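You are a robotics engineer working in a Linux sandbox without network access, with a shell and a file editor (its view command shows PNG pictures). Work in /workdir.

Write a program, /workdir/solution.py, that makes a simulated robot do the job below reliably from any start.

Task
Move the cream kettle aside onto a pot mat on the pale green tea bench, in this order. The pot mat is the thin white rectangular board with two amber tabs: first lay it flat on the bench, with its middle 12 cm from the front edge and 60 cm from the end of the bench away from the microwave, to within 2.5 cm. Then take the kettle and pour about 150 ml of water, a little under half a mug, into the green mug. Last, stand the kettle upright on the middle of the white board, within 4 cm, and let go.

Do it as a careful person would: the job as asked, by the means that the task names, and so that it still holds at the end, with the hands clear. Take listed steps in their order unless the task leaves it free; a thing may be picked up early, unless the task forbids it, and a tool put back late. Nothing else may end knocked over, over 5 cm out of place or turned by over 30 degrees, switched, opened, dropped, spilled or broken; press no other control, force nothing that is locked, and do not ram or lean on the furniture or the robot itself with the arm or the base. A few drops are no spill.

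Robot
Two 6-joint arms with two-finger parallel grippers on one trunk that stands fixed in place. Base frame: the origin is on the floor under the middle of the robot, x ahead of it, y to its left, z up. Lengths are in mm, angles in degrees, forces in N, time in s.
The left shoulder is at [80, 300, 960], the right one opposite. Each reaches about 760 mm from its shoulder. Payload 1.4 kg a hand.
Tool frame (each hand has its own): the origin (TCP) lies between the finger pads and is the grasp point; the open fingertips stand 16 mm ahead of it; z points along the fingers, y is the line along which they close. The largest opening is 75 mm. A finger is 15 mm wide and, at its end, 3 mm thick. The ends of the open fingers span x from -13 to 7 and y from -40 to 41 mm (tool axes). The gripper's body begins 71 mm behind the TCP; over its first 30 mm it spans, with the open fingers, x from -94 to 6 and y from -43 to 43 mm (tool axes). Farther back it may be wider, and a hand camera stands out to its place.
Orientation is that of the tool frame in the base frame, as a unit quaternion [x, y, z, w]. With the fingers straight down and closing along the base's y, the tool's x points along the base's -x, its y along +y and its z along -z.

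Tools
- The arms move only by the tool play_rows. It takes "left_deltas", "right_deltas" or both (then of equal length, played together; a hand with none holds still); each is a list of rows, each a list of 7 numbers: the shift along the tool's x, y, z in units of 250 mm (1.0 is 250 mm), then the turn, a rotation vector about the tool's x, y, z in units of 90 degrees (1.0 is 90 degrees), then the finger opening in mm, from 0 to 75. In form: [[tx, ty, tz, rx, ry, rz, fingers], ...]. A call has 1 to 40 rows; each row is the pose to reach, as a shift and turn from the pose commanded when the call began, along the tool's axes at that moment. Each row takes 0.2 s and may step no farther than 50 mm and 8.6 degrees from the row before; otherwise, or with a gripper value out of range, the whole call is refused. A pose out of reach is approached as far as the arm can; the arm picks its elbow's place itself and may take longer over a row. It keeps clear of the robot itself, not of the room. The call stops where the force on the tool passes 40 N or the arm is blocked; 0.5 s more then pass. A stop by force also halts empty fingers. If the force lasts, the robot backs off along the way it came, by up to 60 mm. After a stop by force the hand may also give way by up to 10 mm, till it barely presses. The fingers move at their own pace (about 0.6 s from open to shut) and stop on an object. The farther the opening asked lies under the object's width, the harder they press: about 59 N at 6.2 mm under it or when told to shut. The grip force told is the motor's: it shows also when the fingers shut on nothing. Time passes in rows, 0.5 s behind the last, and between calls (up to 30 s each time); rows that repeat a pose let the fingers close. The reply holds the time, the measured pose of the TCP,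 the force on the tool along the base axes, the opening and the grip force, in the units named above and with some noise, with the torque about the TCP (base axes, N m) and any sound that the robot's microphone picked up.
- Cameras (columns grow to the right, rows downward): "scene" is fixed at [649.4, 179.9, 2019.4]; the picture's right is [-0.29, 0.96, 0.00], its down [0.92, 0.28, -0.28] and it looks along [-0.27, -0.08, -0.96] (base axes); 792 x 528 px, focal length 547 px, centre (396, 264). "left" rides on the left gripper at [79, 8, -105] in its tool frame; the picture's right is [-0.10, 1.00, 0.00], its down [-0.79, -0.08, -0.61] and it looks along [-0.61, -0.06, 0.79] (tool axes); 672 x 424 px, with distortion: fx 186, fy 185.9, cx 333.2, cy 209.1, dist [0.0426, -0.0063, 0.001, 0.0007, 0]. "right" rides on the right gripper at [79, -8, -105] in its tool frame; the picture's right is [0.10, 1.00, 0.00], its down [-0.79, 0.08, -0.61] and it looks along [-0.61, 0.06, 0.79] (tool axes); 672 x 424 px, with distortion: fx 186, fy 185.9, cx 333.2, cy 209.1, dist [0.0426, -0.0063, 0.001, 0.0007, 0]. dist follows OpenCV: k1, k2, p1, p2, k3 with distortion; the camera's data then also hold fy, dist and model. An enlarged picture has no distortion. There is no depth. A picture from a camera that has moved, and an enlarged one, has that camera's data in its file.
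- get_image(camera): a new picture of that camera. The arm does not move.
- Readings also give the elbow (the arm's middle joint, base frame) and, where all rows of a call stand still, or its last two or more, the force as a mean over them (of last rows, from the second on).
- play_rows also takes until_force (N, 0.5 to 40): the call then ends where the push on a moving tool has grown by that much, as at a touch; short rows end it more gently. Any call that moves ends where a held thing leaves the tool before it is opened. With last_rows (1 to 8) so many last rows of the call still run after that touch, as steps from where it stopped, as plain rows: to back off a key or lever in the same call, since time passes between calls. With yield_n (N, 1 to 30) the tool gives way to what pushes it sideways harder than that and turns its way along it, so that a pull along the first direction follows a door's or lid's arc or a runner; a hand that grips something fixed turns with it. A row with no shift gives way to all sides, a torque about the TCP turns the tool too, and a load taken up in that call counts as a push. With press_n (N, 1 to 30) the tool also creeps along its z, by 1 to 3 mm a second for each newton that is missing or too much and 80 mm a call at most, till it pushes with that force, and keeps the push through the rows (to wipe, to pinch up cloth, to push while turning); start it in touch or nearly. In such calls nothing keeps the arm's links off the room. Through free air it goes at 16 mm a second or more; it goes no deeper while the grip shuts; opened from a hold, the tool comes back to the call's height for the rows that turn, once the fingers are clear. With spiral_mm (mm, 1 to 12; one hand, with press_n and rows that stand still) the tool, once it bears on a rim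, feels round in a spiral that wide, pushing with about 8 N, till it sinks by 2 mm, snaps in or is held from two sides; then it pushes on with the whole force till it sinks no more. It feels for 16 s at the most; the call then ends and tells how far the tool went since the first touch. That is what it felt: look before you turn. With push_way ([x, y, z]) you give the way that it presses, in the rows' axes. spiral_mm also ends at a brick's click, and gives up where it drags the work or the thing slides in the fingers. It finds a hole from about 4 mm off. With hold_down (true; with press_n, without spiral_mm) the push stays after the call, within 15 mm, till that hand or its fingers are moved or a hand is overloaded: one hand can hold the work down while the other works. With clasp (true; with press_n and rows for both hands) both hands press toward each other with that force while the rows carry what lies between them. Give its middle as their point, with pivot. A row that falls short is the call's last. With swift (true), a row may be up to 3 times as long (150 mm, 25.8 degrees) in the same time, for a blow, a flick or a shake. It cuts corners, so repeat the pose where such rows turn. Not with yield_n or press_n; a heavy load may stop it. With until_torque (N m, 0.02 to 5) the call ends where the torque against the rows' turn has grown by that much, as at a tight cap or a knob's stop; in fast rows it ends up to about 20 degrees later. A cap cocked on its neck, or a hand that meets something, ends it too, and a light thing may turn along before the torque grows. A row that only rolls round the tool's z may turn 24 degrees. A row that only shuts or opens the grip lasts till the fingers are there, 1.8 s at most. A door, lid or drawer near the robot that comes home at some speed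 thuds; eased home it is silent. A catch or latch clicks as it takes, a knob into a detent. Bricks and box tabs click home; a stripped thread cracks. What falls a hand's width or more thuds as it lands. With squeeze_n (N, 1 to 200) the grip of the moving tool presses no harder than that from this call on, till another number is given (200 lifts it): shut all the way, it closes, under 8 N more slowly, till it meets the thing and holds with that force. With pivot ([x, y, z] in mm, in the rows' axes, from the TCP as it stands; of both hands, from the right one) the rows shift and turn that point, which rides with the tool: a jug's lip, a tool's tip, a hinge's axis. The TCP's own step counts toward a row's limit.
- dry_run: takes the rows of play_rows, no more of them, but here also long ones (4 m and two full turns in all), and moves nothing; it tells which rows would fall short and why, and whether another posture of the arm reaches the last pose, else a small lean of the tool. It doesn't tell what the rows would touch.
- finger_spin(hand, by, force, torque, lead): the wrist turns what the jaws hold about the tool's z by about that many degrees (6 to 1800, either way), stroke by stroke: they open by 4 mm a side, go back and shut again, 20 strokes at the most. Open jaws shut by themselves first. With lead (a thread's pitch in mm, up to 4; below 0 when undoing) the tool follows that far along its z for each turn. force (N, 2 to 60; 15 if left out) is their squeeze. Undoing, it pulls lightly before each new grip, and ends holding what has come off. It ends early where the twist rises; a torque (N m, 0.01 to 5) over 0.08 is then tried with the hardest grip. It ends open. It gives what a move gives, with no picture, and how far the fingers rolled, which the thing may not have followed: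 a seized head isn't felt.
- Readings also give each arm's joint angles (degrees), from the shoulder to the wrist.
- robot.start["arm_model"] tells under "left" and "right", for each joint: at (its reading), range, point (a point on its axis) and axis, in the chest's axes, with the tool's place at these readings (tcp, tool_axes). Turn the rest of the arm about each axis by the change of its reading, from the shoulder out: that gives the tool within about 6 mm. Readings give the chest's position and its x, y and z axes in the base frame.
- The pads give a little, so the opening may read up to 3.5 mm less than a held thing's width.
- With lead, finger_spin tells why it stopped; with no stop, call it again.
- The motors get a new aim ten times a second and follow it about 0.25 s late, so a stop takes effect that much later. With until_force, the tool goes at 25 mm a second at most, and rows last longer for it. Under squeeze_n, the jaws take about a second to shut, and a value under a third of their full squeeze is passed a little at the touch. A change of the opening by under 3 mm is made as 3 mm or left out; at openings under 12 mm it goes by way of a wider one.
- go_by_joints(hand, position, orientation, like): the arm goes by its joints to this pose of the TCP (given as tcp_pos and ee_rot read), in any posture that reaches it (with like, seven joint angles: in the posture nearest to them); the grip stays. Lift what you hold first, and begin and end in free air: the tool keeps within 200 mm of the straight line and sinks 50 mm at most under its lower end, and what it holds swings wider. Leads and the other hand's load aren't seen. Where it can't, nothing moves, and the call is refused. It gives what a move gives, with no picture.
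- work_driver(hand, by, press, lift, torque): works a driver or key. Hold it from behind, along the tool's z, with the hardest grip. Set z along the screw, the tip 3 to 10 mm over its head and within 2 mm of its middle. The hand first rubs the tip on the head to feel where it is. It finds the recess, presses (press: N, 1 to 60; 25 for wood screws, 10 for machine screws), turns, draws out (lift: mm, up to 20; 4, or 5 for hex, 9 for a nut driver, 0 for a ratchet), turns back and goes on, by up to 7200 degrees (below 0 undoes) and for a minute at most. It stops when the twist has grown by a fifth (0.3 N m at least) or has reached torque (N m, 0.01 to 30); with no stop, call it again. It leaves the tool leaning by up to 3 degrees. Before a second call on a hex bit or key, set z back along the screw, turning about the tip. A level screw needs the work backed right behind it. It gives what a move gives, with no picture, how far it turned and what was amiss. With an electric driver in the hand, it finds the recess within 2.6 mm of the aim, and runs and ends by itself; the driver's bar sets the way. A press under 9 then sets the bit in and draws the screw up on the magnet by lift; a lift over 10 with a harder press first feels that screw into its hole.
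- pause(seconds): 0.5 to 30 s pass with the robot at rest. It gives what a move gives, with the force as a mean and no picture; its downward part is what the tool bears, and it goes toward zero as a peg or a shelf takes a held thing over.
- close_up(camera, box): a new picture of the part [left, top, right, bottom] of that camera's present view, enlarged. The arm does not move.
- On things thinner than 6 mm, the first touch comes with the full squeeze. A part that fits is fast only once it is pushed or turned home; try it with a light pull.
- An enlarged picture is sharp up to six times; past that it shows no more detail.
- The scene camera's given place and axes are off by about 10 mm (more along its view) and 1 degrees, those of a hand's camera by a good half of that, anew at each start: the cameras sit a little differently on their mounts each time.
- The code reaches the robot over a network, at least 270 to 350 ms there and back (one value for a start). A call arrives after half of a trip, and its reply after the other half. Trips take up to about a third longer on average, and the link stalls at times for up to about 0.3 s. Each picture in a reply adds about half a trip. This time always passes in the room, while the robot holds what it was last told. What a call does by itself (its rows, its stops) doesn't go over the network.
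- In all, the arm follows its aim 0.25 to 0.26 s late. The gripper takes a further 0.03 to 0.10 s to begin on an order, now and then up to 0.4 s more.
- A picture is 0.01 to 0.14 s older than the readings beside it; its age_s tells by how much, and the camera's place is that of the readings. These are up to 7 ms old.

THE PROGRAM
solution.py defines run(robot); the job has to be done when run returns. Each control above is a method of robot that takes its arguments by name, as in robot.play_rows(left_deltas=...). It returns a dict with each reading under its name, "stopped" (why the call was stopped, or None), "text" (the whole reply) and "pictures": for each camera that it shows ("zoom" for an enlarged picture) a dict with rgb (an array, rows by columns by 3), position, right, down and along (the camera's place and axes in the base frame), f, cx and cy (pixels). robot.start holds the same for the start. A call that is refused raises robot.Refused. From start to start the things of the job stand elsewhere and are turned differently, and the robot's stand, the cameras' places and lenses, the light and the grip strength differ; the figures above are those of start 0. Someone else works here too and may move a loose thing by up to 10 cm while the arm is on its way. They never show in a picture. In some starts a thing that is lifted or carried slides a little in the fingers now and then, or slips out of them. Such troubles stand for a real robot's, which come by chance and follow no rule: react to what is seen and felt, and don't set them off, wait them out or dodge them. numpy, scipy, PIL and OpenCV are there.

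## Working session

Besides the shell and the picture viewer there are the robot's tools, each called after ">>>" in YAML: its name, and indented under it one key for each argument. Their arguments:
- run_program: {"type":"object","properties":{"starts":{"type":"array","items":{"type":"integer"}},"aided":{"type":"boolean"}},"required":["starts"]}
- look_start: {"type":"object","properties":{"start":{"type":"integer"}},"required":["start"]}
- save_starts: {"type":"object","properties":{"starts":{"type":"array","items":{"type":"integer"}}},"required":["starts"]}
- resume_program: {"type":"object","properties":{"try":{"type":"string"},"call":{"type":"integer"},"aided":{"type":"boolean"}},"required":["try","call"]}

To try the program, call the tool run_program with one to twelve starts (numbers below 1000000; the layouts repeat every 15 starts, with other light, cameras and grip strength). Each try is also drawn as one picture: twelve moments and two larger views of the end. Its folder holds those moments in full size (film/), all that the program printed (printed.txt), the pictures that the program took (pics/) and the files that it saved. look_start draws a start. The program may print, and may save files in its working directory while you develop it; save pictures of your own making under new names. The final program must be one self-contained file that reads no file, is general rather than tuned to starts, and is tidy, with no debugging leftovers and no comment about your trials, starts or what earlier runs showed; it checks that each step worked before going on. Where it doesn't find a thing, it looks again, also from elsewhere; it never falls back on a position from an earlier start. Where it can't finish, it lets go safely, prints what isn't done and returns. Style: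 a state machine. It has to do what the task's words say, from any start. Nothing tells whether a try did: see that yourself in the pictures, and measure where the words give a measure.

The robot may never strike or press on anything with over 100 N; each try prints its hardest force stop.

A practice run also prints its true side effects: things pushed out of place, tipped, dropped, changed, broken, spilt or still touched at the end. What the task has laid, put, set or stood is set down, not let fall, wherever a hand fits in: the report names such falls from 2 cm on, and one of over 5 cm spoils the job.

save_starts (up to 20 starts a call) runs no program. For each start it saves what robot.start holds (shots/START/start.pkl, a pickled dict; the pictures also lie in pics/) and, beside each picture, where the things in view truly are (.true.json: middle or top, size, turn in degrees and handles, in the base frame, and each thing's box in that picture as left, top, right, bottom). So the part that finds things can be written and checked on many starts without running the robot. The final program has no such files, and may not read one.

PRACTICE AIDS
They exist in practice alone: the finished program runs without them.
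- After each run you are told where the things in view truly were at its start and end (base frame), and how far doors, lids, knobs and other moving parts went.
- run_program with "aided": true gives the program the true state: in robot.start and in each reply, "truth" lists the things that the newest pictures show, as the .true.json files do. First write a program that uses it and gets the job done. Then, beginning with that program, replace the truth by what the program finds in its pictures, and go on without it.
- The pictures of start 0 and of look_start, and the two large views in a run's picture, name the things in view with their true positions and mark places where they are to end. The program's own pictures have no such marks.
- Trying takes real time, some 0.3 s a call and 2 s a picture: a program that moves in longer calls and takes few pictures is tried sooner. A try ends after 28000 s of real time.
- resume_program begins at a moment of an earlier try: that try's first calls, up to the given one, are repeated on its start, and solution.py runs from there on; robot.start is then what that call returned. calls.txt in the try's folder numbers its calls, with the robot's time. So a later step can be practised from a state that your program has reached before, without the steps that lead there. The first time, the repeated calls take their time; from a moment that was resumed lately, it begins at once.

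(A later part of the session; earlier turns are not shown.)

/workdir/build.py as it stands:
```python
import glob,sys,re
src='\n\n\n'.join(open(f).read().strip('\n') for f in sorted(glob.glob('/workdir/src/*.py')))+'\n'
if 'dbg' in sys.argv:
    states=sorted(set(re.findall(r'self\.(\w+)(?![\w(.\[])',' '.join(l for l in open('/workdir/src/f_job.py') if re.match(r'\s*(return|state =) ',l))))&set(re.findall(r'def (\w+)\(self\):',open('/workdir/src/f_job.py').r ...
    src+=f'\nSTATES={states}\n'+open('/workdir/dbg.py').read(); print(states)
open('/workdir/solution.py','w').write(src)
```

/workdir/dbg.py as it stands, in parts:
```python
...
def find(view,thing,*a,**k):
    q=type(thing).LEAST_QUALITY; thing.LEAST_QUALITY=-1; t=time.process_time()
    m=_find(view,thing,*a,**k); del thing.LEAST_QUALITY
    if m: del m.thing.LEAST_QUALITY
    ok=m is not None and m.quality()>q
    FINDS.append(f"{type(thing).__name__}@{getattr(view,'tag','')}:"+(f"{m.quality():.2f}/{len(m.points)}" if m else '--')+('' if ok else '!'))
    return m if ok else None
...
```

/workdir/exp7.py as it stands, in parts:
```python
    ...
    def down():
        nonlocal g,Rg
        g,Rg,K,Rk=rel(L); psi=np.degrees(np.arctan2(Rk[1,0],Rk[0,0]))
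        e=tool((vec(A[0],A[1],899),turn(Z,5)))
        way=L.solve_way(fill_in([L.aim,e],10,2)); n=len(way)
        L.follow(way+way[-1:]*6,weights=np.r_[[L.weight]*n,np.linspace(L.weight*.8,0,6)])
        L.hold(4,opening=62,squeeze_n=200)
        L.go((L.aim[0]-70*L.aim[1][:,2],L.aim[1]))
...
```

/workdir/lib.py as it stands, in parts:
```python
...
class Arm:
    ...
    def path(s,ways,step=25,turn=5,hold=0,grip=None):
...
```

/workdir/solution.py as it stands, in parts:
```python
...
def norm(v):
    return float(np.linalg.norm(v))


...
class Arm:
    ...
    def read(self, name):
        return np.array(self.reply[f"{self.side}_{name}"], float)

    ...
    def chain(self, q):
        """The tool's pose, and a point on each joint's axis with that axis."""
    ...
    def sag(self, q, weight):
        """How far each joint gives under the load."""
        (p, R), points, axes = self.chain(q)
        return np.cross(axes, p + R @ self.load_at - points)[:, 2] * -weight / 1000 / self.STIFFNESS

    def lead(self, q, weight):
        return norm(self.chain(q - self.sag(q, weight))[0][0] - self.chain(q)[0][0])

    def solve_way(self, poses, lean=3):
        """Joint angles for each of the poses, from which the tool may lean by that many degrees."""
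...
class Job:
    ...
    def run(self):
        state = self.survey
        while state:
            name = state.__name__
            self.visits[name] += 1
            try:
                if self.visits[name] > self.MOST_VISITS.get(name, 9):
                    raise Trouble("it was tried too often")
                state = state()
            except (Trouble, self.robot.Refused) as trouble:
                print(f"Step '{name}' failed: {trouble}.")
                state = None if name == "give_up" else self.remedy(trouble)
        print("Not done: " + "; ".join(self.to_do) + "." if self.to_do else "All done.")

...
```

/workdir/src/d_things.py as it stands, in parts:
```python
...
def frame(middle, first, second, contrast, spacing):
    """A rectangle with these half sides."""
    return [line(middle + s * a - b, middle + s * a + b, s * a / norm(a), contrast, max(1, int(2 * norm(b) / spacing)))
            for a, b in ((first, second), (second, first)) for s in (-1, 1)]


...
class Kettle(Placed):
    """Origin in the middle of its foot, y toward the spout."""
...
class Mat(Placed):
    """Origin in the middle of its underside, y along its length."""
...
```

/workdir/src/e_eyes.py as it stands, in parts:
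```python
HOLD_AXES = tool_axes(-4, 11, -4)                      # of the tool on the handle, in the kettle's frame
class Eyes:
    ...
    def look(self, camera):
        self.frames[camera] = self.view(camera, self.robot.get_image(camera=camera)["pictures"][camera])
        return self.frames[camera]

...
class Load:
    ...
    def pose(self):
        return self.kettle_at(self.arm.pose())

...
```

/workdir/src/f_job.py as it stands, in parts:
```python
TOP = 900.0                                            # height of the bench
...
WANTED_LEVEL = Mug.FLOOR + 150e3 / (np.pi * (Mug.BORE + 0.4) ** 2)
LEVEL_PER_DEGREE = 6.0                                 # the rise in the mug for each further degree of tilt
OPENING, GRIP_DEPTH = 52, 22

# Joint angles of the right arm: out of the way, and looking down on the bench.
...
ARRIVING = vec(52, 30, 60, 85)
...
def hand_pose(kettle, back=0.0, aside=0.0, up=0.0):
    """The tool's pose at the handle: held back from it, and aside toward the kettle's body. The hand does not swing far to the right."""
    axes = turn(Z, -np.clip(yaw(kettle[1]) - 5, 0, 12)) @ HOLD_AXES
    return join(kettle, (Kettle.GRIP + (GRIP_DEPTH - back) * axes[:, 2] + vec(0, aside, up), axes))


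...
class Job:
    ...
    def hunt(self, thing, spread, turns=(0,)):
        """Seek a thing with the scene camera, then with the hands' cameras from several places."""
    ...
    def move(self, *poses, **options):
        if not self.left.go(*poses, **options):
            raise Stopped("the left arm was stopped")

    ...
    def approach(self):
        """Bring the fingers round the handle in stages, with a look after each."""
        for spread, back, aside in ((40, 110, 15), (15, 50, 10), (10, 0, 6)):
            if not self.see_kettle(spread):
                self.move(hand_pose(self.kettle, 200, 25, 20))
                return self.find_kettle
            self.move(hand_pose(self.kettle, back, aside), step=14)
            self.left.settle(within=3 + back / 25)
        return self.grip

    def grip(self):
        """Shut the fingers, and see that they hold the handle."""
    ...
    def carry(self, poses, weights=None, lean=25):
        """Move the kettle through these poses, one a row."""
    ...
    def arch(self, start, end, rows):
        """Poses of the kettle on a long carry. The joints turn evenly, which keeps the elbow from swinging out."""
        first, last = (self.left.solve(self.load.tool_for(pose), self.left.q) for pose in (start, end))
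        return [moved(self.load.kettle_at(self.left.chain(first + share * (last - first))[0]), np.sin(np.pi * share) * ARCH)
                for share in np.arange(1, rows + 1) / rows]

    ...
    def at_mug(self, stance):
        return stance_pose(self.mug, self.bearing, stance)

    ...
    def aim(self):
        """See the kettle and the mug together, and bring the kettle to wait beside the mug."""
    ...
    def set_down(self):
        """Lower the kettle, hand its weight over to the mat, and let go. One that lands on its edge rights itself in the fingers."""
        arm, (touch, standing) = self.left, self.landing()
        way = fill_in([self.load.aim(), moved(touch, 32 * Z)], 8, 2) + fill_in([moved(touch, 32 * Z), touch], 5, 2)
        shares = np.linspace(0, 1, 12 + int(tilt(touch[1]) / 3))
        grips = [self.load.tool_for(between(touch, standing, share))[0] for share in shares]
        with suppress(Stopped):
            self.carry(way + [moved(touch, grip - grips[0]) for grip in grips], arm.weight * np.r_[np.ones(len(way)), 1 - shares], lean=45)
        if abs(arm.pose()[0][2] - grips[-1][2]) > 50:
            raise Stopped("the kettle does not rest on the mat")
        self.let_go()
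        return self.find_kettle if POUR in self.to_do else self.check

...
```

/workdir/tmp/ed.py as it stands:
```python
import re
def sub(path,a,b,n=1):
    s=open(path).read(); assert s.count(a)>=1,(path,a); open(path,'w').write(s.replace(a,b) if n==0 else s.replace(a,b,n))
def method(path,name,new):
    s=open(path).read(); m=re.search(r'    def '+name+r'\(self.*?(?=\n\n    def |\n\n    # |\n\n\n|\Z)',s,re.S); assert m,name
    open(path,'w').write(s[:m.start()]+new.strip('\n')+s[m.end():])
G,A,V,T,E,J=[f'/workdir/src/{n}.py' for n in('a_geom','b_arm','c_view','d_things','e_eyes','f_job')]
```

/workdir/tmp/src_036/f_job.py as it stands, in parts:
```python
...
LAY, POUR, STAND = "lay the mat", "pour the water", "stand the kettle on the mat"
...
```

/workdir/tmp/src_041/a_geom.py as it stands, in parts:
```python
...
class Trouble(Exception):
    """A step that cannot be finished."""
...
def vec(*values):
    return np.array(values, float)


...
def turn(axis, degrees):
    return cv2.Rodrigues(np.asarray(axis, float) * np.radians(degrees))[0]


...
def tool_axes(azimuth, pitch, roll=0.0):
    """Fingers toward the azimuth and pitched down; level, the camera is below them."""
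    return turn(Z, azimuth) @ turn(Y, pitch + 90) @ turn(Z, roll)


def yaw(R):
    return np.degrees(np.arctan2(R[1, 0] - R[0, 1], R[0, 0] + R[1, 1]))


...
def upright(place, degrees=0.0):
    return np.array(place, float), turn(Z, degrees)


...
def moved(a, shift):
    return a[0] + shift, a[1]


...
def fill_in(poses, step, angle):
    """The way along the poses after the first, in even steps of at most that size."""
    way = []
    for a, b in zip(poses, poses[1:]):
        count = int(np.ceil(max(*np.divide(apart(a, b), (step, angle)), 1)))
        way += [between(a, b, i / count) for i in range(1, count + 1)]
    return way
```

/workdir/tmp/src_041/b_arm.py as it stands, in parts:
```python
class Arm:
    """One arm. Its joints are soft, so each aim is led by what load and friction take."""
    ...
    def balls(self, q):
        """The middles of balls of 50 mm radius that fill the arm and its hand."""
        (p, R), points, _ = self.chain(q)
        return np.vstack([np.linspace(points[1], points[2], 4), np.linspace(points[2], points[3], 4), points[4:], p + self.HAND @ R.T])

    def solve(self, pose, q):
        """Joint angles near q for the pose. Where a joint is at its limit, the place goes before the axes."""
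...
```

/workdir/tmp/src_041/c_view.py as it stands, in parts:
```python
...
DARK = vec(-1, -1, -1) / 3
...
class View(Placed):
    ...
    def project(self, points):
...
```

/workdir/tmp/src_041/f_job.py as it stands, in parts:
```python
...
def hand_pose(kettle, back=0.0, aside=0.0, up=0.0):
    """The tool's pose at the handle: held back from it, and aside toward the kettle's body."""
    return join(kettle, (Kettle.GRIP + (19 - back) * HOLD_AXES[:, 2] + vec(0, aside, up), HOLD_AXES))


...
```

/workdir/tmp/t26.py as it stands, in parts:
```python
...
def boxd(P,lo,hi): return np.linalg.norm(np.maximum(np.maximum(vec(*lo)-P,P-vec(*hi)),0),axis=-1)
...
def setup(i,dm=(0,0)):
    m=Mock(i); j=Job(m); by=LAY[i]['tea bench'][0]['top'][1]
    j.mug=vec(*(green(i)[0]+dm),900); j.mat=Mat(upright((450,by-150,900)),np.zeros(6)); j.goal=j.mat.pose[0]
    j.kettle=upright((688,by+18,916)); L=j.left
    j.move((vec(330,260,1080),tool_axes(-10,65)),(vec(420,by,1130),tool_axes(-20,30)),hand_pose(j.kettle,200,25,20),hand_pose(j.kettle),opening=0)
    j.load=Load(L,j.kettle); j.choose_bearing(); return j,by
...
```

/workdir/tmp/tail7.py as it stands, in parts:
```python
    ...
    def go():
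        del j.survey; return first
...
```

```bash
cd /workdir && sed -E 's/ +/ /g' runs/050_start11/printed.txt | cut -c1-200 | tail -14 | head -8; python3 - <<'E'
import pickle,numpy as np
np.set_printoptions(precision=0,suppress=True)
S=pickle.load(open('/workdir/runs/050_start11/states.pkl','rb'))
for k in (9,11,17): print(k,S[k]['name'],S[k]['arms'][0]['q'],S[k]['job']['kettle'][0],np.degrees(np.arctan2(S[k]['job']['kettle'][1][1,0],S[k]['job']['kettle'][1][0,0])))
E
cat > tmp/t33.py <<'E'
import sys; sys.path.insert(0,'/workdir')
from tmp.t26 import *
j,by=setup(11); L=j.left
for kx,ky in ((425,-4),(450,-50),(600,35)):
  for yw in (-10,-25,-40,-55,-70):
    row=[]
    for back,up in ((200,20),(160,20),(130,20),(130,40),(100,20),(0,0)):
        q=L.solve(hand_pose(upright((kx,ky,904),yw),back,25*(back>0),up),vec(65,20,95,-10,145,15)); B=L.balls(q)
        row.append(f"{boxd(B,(-55,by+360,0),(-5,2000,2000)).min()-50:4.0f}/j2 {q[1]:3.0f}")
    print(kx,ky,yw,row)
E
python3 tmp/t33.py
```

```text
66 245.5 [aim] mug err [-7.9 -6.7] lip true [-65.2 -23.3 86.1] est [-62.9 -21.9 88. ] tilt 47.9 rot err [0.2 0.3 0.9] Mug@s65:0.56/48 Mug@r66:0.55/82 Kettle@s65:0.68/108 Kettle@r66:0.67/61
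67 245.5 [gauge] level 48.5 Mug@r67:0.73/81 W 48.5:0.127 seen 4.0
70 257.9 [bring_back] K [ 196.9 147.3 1086.5] tilt 48.1 est-true [ 0.3 -16.3 1.4] [-1.4 -1.2 1.9] seat [ 38.6 -119.9 119.8] [ -0.1 -19.1 2.2] grip 51.9 trk [-4.8 0.7 13.4] lead 55 gap 19.0 Mat@s69:0.7
73 263.9 [survey] mat true [30. 11.] yaw -91.0 est [33.6 8.4] K [ 195.4 148.1 1086.5] tilt 48.5 est-true [ 1.8 -17.1 1.4] [-1.7 -1.7 2.6] trk [-4.8 0.7 13.4] lead 55 gap 19.0 Mat@s72:0.78/122 Mat@r73:
80 283.9 [slide_mat] mat true [0. 3.] yaw -91.0 K [ 196.1 146.1 1087.5] tilt 48.1 est-true [ 1.1 -15.1 0.4] [-1.4 -1.1 2.4] trk [-4.8 0.7 13.4] lead 55 gap 19.0 Mat@s76:0.71/89 Mat@s76:0.71/89
84 300.0 [survey] mat true [0. 3.] yaw -91.0 est [ 4.1 -0.9] K [ 196. 146.3 1088.5] tilt 48.1 est-true [ 1.2 -15.3 -0.6] [-1.5 -1.1 2.4] trk [-4.8 0.7 13.4] lead 55 gap 19.0 Mat@s82:0.81/122 Mat@r83:0
86 307.1 [hover] K [406.3 -46.1 961.2] tilt 2.4 est-true [-5.7 2.2 9.7] [ 1.2 -0.1 0.3] seat [ 39.5 -124.3 117.6] [ 0.7 -18.7 1.6] grip 52.0 trk [-1.8 0.9 3.6] lead 60 gap 19.0 Kettle@s86:0.68/101 Mat
90 320.3 [set_down] 
9 find_kettle [ 88.   8.  98.  40. 167.  59.] [692. 124. 918.] 0.03661525536021863
11 approach [ 41. -44. 143.   1.  78.   2.] [440.   7. 913.] -49.62795190023494
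17 grip [ 50.   9. 127. -36.  86.   2.] [455.   2. 904.] -50.2930817152581
425 -4 -10 [' 133/j2  -2', ' 142/j2   1', ' 143/j2   4', ' 143/j2   3', ' 143/j2   8', ' 143/j2  28']
425 -4 -25 ['  43/j2 -23', '  70/j2 -16', '  94/j2 -11', '  88/j2 -12', ' 121/j2  -5', ' 143/j2  19']
425 -4 -40 [' -38/j2 -43', '   4/j2 -32', '  37/j2 -24', '  32/j2 -25', '  70/j2 -16', ' 142/j2  11']
425 -4 -55 ['  19/j2 -51', '  16/j2 -40', '  32/j2 -31', '  30/j2 -32', '  53/j2 -23', ' 142/j2   4']
425 -4 -70 ['  96/j2 -36', '  76/j2 -31', '  72/j2 -26', '  70/j2 -27', '  75/j2 -21', ' 140/j2  -0']
450 -50 -10 [' 142/j2   8', ' 143/j2  12', ' 143/j2  15', ' 143/j2  14', ' 143/j2  19', ' 143/j2  39']
450 -50 -25 ['  93/j2 -11', ' 123/j2  -4', ' 143/j2   1', ' 141/j2  -0', ' 143/j2   6', ' 143/j2  29']
450 -50 -40 ['  18/j2 -28', '  61/j2 -18', '  93/j2 -11', '  87/j2 -12', ' 125/j2  -4', ' 142/j2  21']
450 -50 -55 ['  20/j2 -36', '  45/j2 -25', '  70/j2 -17', '  65/j2 -19', '  99/j2 -10', ' 142/j2  15']
450 -50 -70 ['  79/j2 -27', '  78/j2 -21', '  87/j2 -15', '  83/j2 -17', ' 104/j2  -9', ' 142/j2  10']
600 35 -10 [' 142/j2   3', ' 142/j2  10', ' 142/j2  15', ' 142/j2  14', ' 141/j2  21', ' 141/j2  45']
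600 35 -25 ['  97/j2 -11', ' 135/j2  -1', ' 141/j2   5', ' 141/j2   4', ' 140/j2  12', ' 141/j2  36']
600 35 -40 ['  90/j2 -16', ' 116/j2  -6', ' 139/j2   0', ' 135/j2  -1', ' 139/j2   7', ' 140/j2  29']
600 35 -55 [' 113/j2  -9', ' 128/j2  -3', ' 136/j2   2', ' 136/j2   1', ' 137/j2   8', ' 139/j2  25']
600 35 -70 [' 130/j2   7', ' 132/j2   9', ' 133/j2  11', ' 133/j2  10', ' 134/j2  14', ' 138/j2  24']
```

```bash
cd /workdir && python3 - <<'E'
import sys; sys.path.insert(0,'tmp')
from ed import *
method(J,'find_kettle','''
    def stand_off(self):
        """The tool's pose for a look at the handle: a new one with each try, and nearer where the elbow is short of room."""
        tries = (self.visits["find_kettle"] - 1) % 3
        back = np.interp(self.kettle[0][0], (480, 640), (140, 200))
        return hand_pose(self.kettle, back - 15 * tries, 25, 20 + 15 * tries)

    def find_kettle(self):
        """Find the kettle, and hold the open hand before its handle."""
        marks = self.hunt(Kettle(upright((580, 120, TOP + 12)), (20, 20, 4, 0.7, 0.7, 5)), (200, 280, 0), range(-72, 46, 9))
        if not marks:
            raise Trouble("the kettle was not found")
        self.kettle = upright(marks.thing.pose[0], yaw(marks.thing.pose[1]))
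        way = [self.stand_off()]
        if self.left.aim[1][2, 2] < -0.7:
            way[:0] = (vec(330, 260, 1080), tool_axes(-10, 65)), (vec(420, way[0][0][1] + 70, 1130), tool_axes(-20, 30))
        self.move(*way, opening=OPENING)
        return self.find_mug if self.mug is None else self.approach
''')
sub(J,"self.move(hand_pose(self.kettle, 200, 25, 20))","self.move(self.stand_off())")
E
for s in 46 47 50 53 56; do echo == $s; grep -E '\[(survey|slide_mat)\]|>>' runs/045_start$s/printed.txt | sed -E 's/ +/ /g' | cut -c1-150; done
```

```text
== 46
3 7.2 [survey] mat true [ -4. -135.] yaw -90.0 est [ -0.4 -131.4] Mat@s2:0.81/122 Mat@r3:0.82/122 Bench@r3:0.60/109
12 30.5 [slide_mat] mat true [ 8. -5.] yaw -91.0 Mat@s6:0.78/86 Mat@s6:0.78/86
15 35.5 [survey] mat true [ 8. -5.] yaw -91.0 est [12.1 -7.7] Mat@s14:0.81/122 Mat@r15:0.81/122 Bench@r15:0.62/108
24 56.3 [slide_mat] mat true [-4. 5.] yaw -91.0 Mat@s18:0.68/85 Mat@s18:0.68/85
28 72.4 [survey] mat true [-4. 5.] yaw -91.0 est [-0.9 7.5] Mat@s26:0.80/122 Mat@r27:0.81/122 Bench@r27:0.61/107
== 47
3 7.3 [survey] mat true [ -33. -176.] yaw -90.0 est [ -29.2 -176.5] Mat@s2:0.81/122 Mat@r3:0.79/92 Bench@r3:0.66/115
10 29.4 [slide_mat] mat true [ -6. -15.] yaw -91.0 Mat@s6:0.77/96 Mat@s6:0.77/96
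13 34.3 [survey] mat true [ -6. -15.] yaw -91.0 est [ -1.8 -20.2] Mat@s12:0.81/122 Mat@r13:0.81/122 Bench@r13:0.67/114
21 55.8 [slide_mat] mat true [ -2. -12.] yaw -92.0 Mat@s16:0.77/92 Mat@s16:0.77/92
24 60.9 [survey] mat true [ -2. -12.] yaw -92.0 est [ 2.3 -17.3] Mat@s23:0.81/122 Mat@r24:0.81/122 Bench@r24:0.67/114
33 83.6 [slide_mat] mat true [ 5. -1.] yaw -94.0 Mat@s27:0.78/93 Mat@s27:0.78/94
37 100.1 [survey] mat true [ 5. -1.] yaw -94.0 est [ 8.8 -5.1] Mat@s35:0.81/122 Mat@r36:0.81/122 Bench@r36:0.65/113
== 50
3 7.2 [survey] mat true [ 5. -251.] yaw -90.0 est [ 5.7 -250.2] Mat@s2:0.84/122 Mat@r3:0.76/114 Bench@r3:0.60/103
10 32.4 [slide_mat] mat true [ 7. -7.] yaw -91.0 Mat@s6:0.78/89 Mat@s6:0.78/89
13 37.2 [survey] mat true [ 7. -7.] yaw -91.0 est [11.9 -7.5] Mat@s12:0.84/122 Mat@r13:0.76/122 Bench@r13:0.60/102
20 56.5 [slide_mat] mat true [2. 2.] yaw -91.0 Mat@s16:0.79/87 Mat@s16:0.79/87
24 72.8 [survey] mat true [2. 2.] yaw -91.0 est [ 6.3 -0.2] Mat@s22:0.84/122 Mat@r23:0.76/122 Bench@r23:0.61/103
== 53
3 7.1 [survey] mat true [ 59. -142.] yaw -90.0 est [ 63.9 -142.2] Mat@s2:0.81/122 Mat@r3:0.77/122 Bench@r3:0.62/107
8 25.2 [slide_mat] mat true [ 46. -75.] yaw -89.0 Mat@s6:0.32/84! Mat@s6:0.79/102
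11 30.4 [survey] mat true [ 46. -75.] yaw -89.0 est [ 50.7 -76.2] Mat@s10:0.82/122 Mat@r11:0.77/122 Bench@r11:0.61/107
18 51.1 [slide_mat] mat true [ 7. -15.] yaw -90.0 Mat@s14:0.77/90 Mat@s14:0.77/90
21 55.8 [survey] mat true [ 7. -15.] yaw -90.0 est [ 10.8 -17.1] Mat@s20:0.82/122 Mat@r21:0.77/122 Bench@r21:0.60/107
28 75.4 [slide_mat] mat true [ 0. -4.] yaw -90.0 Mat@s24:0.78/87 Mat@s24:0.78/87
32 91.4 [survey] mat true [ 0. -4.] yaw -90.0 est [ 4.7 -6.4] Mat@s30:0.81/122 Mat@r31:0.77/122 Bench@r31:0.62/107
== 56
3 7.2 [survey] mat true [ -31. -130.] yaw -90.0 est [ -25.6 -133.9] Mat@s2:0.83/122 Mat@r3:0.76/86 Bench@r3:0.59/105
8 25.2 [slide_mat] mat true [ -39. -181.] yaw -90.0 Mat@s6:0.23/90! Mat@s6:0.79/84
11 32.2 [survey] mat true [ -39. -181.] yaw -90.0 est [ -33.2 -183.7] Mat@s10:0.83/120 Mat@r11:0.77/90 Bench@r11:0.58/106
20 58.8 [slide_mat] mat true [ 2. -4.] yaw -91.0 Mat@s14:0.80/89 Mat@s14:0.80/89
24 74.6 [survey] mat true [ 2. -4.] yaw -91.0 est [ 6. -9.1] Mat@s22:0.83/122 Mat@r23:0.79/120 Bench@r23:0.60/106
```

```bash
cd /workdir && python3 - <<'E'
import sys; sys.path.insert(0,'tmp')
from ed import *
sub(A,'''    def lead(self, q, weight):
        return norm(self.chain(q - self.sag(q, weight))[0][0] - self.chain(q)[0][0])

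''','')
s=open(G).read()
open(G,'w').write('''"""Lay the pot mat in its place, pour 150 ml from the kettle into the green mug, and stand the kettle on the mat.

The right hand slides the mat, and then serves as a camera. The left hand takes the kettle by its handle from the
side, and tips it over the mug in short pours, between which the water's level is read. Things are found by fitting
their outlines to the edges in the pictures. Lengths are in mm, angles in degrees and forces in N.
"""

'''+s)
sub(J,"except (Trouble, self.robot.Refused) as trouble","except (Trouble, self.robot.Refused, ValueError) as trouble")
E
cat dev.py | head -30
python3 build.py; python3 - <<'E'
import ast,re
src=open('/workdir/solution.py').read(); t=ast.parse(src)
names=set()
for n in ast.walk(t):
    if isinstance(n,(ast.FunctionDef,ast.ClassDef)): names.add(n.name)
    elif isinstance(n,ast.Name) and isinstance(n.ctx,ast.Store): names.add(n.id)
    elif isinstance(n,ast.Attribute) and isinstance(n.ctx,ast.Store): names.add(n.attr)
    elif isinstance(n,ast.alias): names.add(n.asname or n.name)
    elif isinstance(n,ast.arg): names.add(n.arg)
print([n for n in names if len(re.findall(r'\b'+re.escape(n)+r'\b',src))<2])
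print(len(src.split('\n')),[(i+1,len(l)) for i,l in enumerate(src.split('\n')) if len(l)>130])
E
```

```text
import glob,os
np_print=None
for f in sorted(glob.glob('/workdir/src/[a-y]_*.py')): exec(compile(open(f).read(),f,'exec'))
np.set_printoptions(precision=1,suppress=True,linewidth=200)
def things(r):
    T={}
    for o in r.get('truth',[]):
        if o['name'] not in T or ('centre' in o and o['centre'][1]>T[o['name']]['centre'][1]): T[o['name']]=o
    return T
def show(a,tag=''):
    p,R=a.pose(); r=a.reply
    extra=[l for l in r['text'].split('\n') if not l.startswith(('left_','right_','chest','time_s','left joints','right joints'))]
    print(f"[{tag}] t={r['time_s']} p={p} err={p-a.aim[0]} dR={rotvec(R@a.aim[1].T)} F={a.read('force')} gap={a.read('finger_gap')} lead={norm(p-a.command[0]):.0f} q={a.joints()} dq={a.joints()-a.q} trim={a.trim} {extra or ''}")
def kt(r):
    T=things(r); k=T.get('kettle')
    if k: print('      kettle',k['centre'],'yaw',k['yaw'],'tilt',k['tilt'],'h',k['handles'][0],'lid',T.get('kettle lid',{}).get('centre'),T.get('kettle lid',{}).get('handles'),T.get('kettle lid',{}).get('axis'))
def true_mug(T):
    m=T['mug']; c=np.array(m['centre'])-19*heading(m['yaw']); c[2]=995; return c
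SP=vec(0,78,194)
def true_k(r):
    T=things(r); lid=T['kettle lid']; x=np.array(lid['axis']); x/=norm(x)
    h=np.array(T['kettle']['handles'][0]); d=np.array(lid['handles'][0])-h; d/=norm(d); x-=d*(d@x); x/=norm(x)
    a=np.arctan2(109,138); n=np.cross(x,d); y=d*np.cos(a)-n*np.sin(a); R=np.c_[x,y,np.cross(x,y)]
    return h-R@vec(0,-125,113),R
import sys
def quiet_end():
    print('\n'*3+' '*1500)
def ticket(name):
    for i in range(1000):
        try: os.mkdir(f'/workdir/tmp/ticket_{name}_{i}'); return i
[]
1232 [(159, 135), (438, 135), (538, 137), (562, 139), (647, 133), (780, 137), (792, 133), (987, 141), (988, 140), (1026, 132), (1090, 141), (1123, 132), (1152, 136), (1180, 133), (1186, 139), (1205, 133)]
```

```bash
cd /workdir && cat >> dev.py <<'E'

Arm.lead=lambda self,q,weight: norm(self.chain(q-self.sag(q,weight))[0][0]-self.chain(q)[0][0])
E
awk 'length>128 {print FILENAME":"FNR": "$0}' src/*.py
```

```text
src/b_arm.py:52:         return np.vstack([np.linspace(points[1], points[2], 4), np.linspace(points[2], points[3], 4), points[4:], p + self.HAND @ R.T])
src/c_view.py:105:         found = offsets[rows, best] + pitch[:, 0] * np.clip((before - after) / (2 * (before - 2 * top + after) - 1e-9), -0.5, 0.5)
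src/c_view.py:196:     """Seek a copy of the thing within that spread of its pose, turned about its z and tipped about its y. Gives its marks, or None."""
src/d_things.py:53:     HANDLE = vec([-76, 34.5], [-110, 44.2], [-120.8, 52.7], [-127.2, 67.2], [-121.6, 157.7], [-113.5, 172], [-98.4, 179.8], [-66, 177.2])
src/d_things.py:77:             parts += frame(self.SWITCH[0] * out + self.SWITCH[1] * Z, self.SWITCH[2] * out, self.SWITCH[3] * np.cross(Z, out), DARK, 6)[1:]
src/d_things.py:162:         fingers = (root > 0) & (root < 1) & (np.abs(y - self.gap / 2 - 13 * root) < 5 + 13 * root) & (x < 10) & (x > -14 - 65 * root)
src/e_eyes.py:40:         pixels = frame.project(np.reshape(middles, (-1, 1, 3)) + radius * np.r_[frame.pose[1].T, -frame.pose[1].T]).reshape(-1, 2)
src/f_job.py:28:     """The tool's pose at the handle: held back from it, and aside toward the kettle's body. The hand does not swing far to the right."""
src/f_job.py:40:     MOST_VISITS = {"survey": 9, "approach": 5, "line_up": 5, "aim": 40, "gauge": 30, "pour": 18, "lift": 6, "recover": 5, "check": 4}
src/f_job.py:235:         off, over, clear = ((place + shift, turn(Z, angle) @ axes) for shift, angle in ((40 * Z, -4), (68 * Z, -10), (95 * Z - 10 * X, -16)))
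src/f_job.py:236:         way = [start] * 3 + fill_in([start, off], 5.1, 5) + fill_in([off, over, clear], 15, 5) + self.arch(clear, self.at_mug(ARRIVING), 24)
src/f_job.py:274:             return too_near + 60 * np.sum(unseen + behind_fingers) - min(steep, 58) - 0.25 * min(aside, 80) + 0.01 * norm((x, y, z))
src/f_job.py:338:             marks = find(self.eyes.look(camera), kettle, (32, 32, 32), range(-70, 31, 10), range(-20, 51, 10), Kettle.GRIP, step=8, tries=12)
src/f_job.py:371:         self.peak = self.peak + np.clip(0.85 * (WANTED_LEVEL - self.level) / LEVEL_PER_DEGREE - 0.15, 0, 3.7) if self.peak else 67.0
src/f_job.py:400:         """The kettle's poses as it first touches the mat and as it stands there: well off the middle while only the grip is changed."""
src/f_job.py:428:         """Lower the kettle, hand its weight over to the mat, and let go. One that lands on its edge rights itself in the fingers."""
src/f_job.py:434:             self.carry(way + [moved(touch, grip - grips[0]) for grip in grips], arm.weight * np.r_[np.ones(len(way)), 1 - shares], lean=45)
src/f_job.py:453:         marks = self.hunt(Kettle(upright(self.mat.pose[0] + Mat.THICK * Z), (20, 20, 4, 2, 2, 5)), (120, 120, 0), range(-70, 31, 10))
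```

```bash
cd /workdir && python3 - <<'E'
import sys; sys.path.insert(0,'tmp')
from ed import *
sub(A,"        return np.vstack([np.linspace(points[1], points[2], 4), np.linspace(points[2], points[3], 4), points[4:], p + self.HAND @ R.T])",
"        upper_arm, forearm = np.linspace(points[1], points[2], 4), np.linspace(points[2], points[3], 4)\n        return np.vstack([upper_arm, forearm, points[4:], p + self.HAND @ R.T])")
sub(V,"        found = offsets[rows, best] + pitch[:, 0] * np.clip((before - after) / (2 * (before - 2 * top + after) - 1e-9), -0.5, 0.5)",
"        summit = np.clip((before - after) / (2 * (before - 2 * top + after) - 1e-9), -0.5, 0.5)\n        found = offsets[rows, best] + pitch[:, 0] * summit")
sub(V,'"""Seek a copy of the thing within that spread of its pose, turned about its z and tipped about its y. Gives its marks, or None."""',
'"""Marks of a copy of the thing, or None. It is sought within that spread, turned about its z and tipped about its y."""')
sub(T,"[-127.2, 67.2], [-121.6","[-127.2, 67.2],\n                 [-121.6")
sub(T,"""            parts += frame(self.SWITCH[0] * out + self.SWITCH[1] * Z, self.SWITCH[2] * out, self.SWITCH[3] * np.cross(Z, out), DARK, 6)[1:]""",
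"""            middle = self.SWITCH[0] * out + self.SWITCH[1] * Z
            parts += frame(middle, self.SWITCH[2] * out, self.SWITCH[3] * np.cross(Z, out), DARK, 6)[1:]""")
sub(T,"""        fingers = (root > 0) & (root < 1) & (np.abs(y - self.gap / 2 - 13 * root) < 5 + 13 * root) & (x < 10) & (x > -14 - 65 * root)""",
"""        fingers = (root > 0) & (root < 1) & (np.abs(y - self.gap / 2 - 13 * root) < 5 + 13 * root)
        fingers &= (x < 10) & (x > -14 - 65 * root)""")
sub(E,"""        pixels = frame.project(np.reshape(middles, (-1, 1, 3)) + radius * np.r_[frame.pose[1].T, -frame.pose[1].T]).reshape(-1, 2)""",
"""        poles = np.reshape(middles, (-1, 1, 3)) + radius * np.r_[frame.pose[1].T, -frame.pose[1].T]
        pixels = frame.project(poles).reshape(-1, 2)""")
sub(J,'''    """The tool's pose at the handle: held back from it, and aside toward the kettle's body. The hand does not swing far to the right."""
    axes = turn(Z, -np.clip(yaw(kettle[1]) - 5, 0, 12)) @ HOLD_AXES
''','''    """The tool's pose at the handle: held back from it, and aside toward the kettle's body."""
    axes = turn(Z, -np.clip(yaw(kettle[1]) - 5, 0, 12)) @ HOLD_AXES          # keeps the wrist off the toaster
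''')
sub(J,'''"pour": 18, "lift": 6''','''"pour": 18,\n                   "lift": 6''')
sub(J,"""        off, over, clear = ((place + shift, turn(Z, angle) @ axes) for shift, angle in ((40 * Z, -4), (68 * Z, -10), (95 * Z - 10 * X, -16)))
        way = [start] * 3 + fill_in([start, off], 5.1, 5) + fill_in([off, over, clear], 15, 5) + self.arch(clear, self.at_mug(ARRIVING), 24)
""","""        off, over, clear = ((place + vec(-back, 0, up), turn(Z, -angle) @ axes)
                            for back, up, angle in ((0, 40, 4), (0, 68, 10), (10, 95, 16)))
        way = [start] * 3 + fill_in([start, off], 5.1, 5) + fill_in([off, over, clear], 15, 5)
        way += self.arch(clear, self.at_mug(ARRIVING), 24)
""")
sub(J,"""            return too_near + 60 * np.sum(unseen + behind_fingers) - min(steep, 58) - 0.25 * min(aside, 80) + 0.01 * norm((x, y, z))""",
"""            merit = min(steep, 58) + 0.25 * min(aside, 80) - 0.01 * norm((x, y, z))
            return too_near + 60 * np.sum(unseen + behind_fingers) - merit""")
sub(J,"""            marks = find(self.eyes.look(camera), kettle, (32, 32, 32), range(-70, 31, 10), range(-20, 51, 10), Kettle.GRIP, step=8, tries=12)""",
"""            marks = find(self.eyes.look(camera), kettle, (32, 32, 32), turns=range(-70, 31, 10), tips=range(-20, 51, 10),
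                         pivot=Kettle.GRIP, step=8, tries=12)""")
sub(J,"""        self.peak = self.peak + np.clip(0.85 * (WANTED_LEVEL - self.level) / LEVEL_PER_DEGREE - 0.15, 0, 3.7) if self.peak else 67.0
        if self.peak > 102:""","""        farther = np.clip(0.85 * (WANTED_LEVEL - self.level) / LEVEL_PER_DEGREE - 0.15, 0, 3.7)
        self.peak = self.peak + farther if self.peak else FIRST_TILT
        if self.peak > LAST_TILT:""")
sub(J,"OPENING, GRIP_DEPTH = 52, 22\n","FIRST_TILT, LAST_TILT = 67.0, 102.0\nOPENING, GRIP_DEPTH = 52, 22\n")
sub(J,'''"""The kettle's poses as it first touches the mat and as it stands there: well off the middle while only the grip is changed."""
        arm, twist = self.left, self.load.twist()
        place, axes = upright(self.mat.pose[0] + (vec(-25, 46, 0) if POUR in self.to_do else -4 * X), 0.8 * yaw(twist) - 10)
''','''"""The kettle's poses as it first touches the mat and as it stands there: off the middle, if only to change the grip."""
        arm, twist = self.left, self.load.twist()
        off_middle = vec(-25, 46, 0) if POUR in self.to_do else -4 * X
        place, axes = upright(self.mat.pose[0] + off_middle, 0.8 * yaw(twist) - 10)
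''')
sub(J,'"""Lower the kettle, hand its weight over to the mat, and let go. One that lands on its edge rights itself in the fingers."""',
'"""Lower the kettle, hand its weight over to the mat, and let go. If it lands on its edge, the hand follows it down."""')
sub(J,"""        with suppress(Stopped):
            self.carry(way + [moved(touch, grip - grips[0]) for grip in grips], arm.weight * np.r_[np.ones(len(way)), 1 - shares], lean=45)
""","""        weights = arm.weight * np.r_[np.ones(len(way)), 1 - shares]
        with suppress(Stopped):
            self.carry(way + [moved(touch, grip - grips[0]) for grip in grips], weights, lean=45)
""")
sub(J,"""        marks = self.hunt(Kettle(upright(self.mat.pose[0] + Mat.THICK * Z), (20, 20, 4, 2, 2, 5)), (120, 120, 0), range(-70, 31, 10))
""","""        sought = Kettle(upright(self.mat.pose[0] + Mat.THICK * Z), (20, 20, 4, 2, 2, 5))
        marks = self.hunt(sought, (120, 120, 0), range(-70, 31, 10))
""")
E
awk 'length>128 {print FILENAME":"FNR": "$0}' src/*.py; timeout 500 python3 tmp/t31.py; python3 build.py dbg
```

```text
(0, 0)
   wait n 6 mug 41 hand 182 mw 63 toast 254 door 92 own 52 low 933 tilt 52 roll 0 j3 115 dq 4 step 13 lead 48 j4 3 j5 16 j6 70
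   pour n 33 mug 16 hand 160 mw 23 toast 184 door 90 own 52 low 931 tilt 88 roll 0 j3 112 dq 8 step 13 lead 48 j4 -33 j5 16 j6 15
   hover n 35 mug 14 hand 183 mw 56 toast 81 door 72 own 57 low 949 tilt 52 roll 10 j3 78 dq 5 step 21 lead 65 j4 -13 j5 16 j6 71
   relift n 39 mug 25 hand 183 mw 70 toast 89 door 63 own 93 low 965 tilt 52 roll 5 j3 72 dq 6 step 21 lead 50 j4 -13 j5 20 j6 70
   hover2 n 31 mug 16 hand 183 mw 65 toast 81 door 67 own 93 low 965 tilt 52 roll 9 j3 78 dq 5 step 21 lead 65 j4 -13 j5 20 j6 70
   down n 25 mug 16 hand 164 mw 297 toast 63 door 142 own 99 low 900 tilt 0 roll 0 j3 85 dq 3 step 7 lead 0 j4 -33 j5 124 j6 97
   lift0 n 39 mug 50 hand 59 mw 59 toast 38 door 82 own 93 low 970 tilt 52 roll 1 j3 39 dq 6 step 28 lead 50 j4 -7 j5 20 j6 70
   lift n 39 mug 52 hand 190 mw 70 toast 25 door 66 own 93 low 958 tilt 52 roll 3 j3 79 dq 5 step 25 lead 50 j4 -19 j5 20 j6 70
['aim', 'approach', 'bring_back', 'check', 'find_kettle', 'find_load', 'find_mug', 'gauge', 'give_up', 'grip', 'hover', 'lift', 'line_up', 'pour', 'recover', 'set_down', 'slide_mat', 'survey']
```

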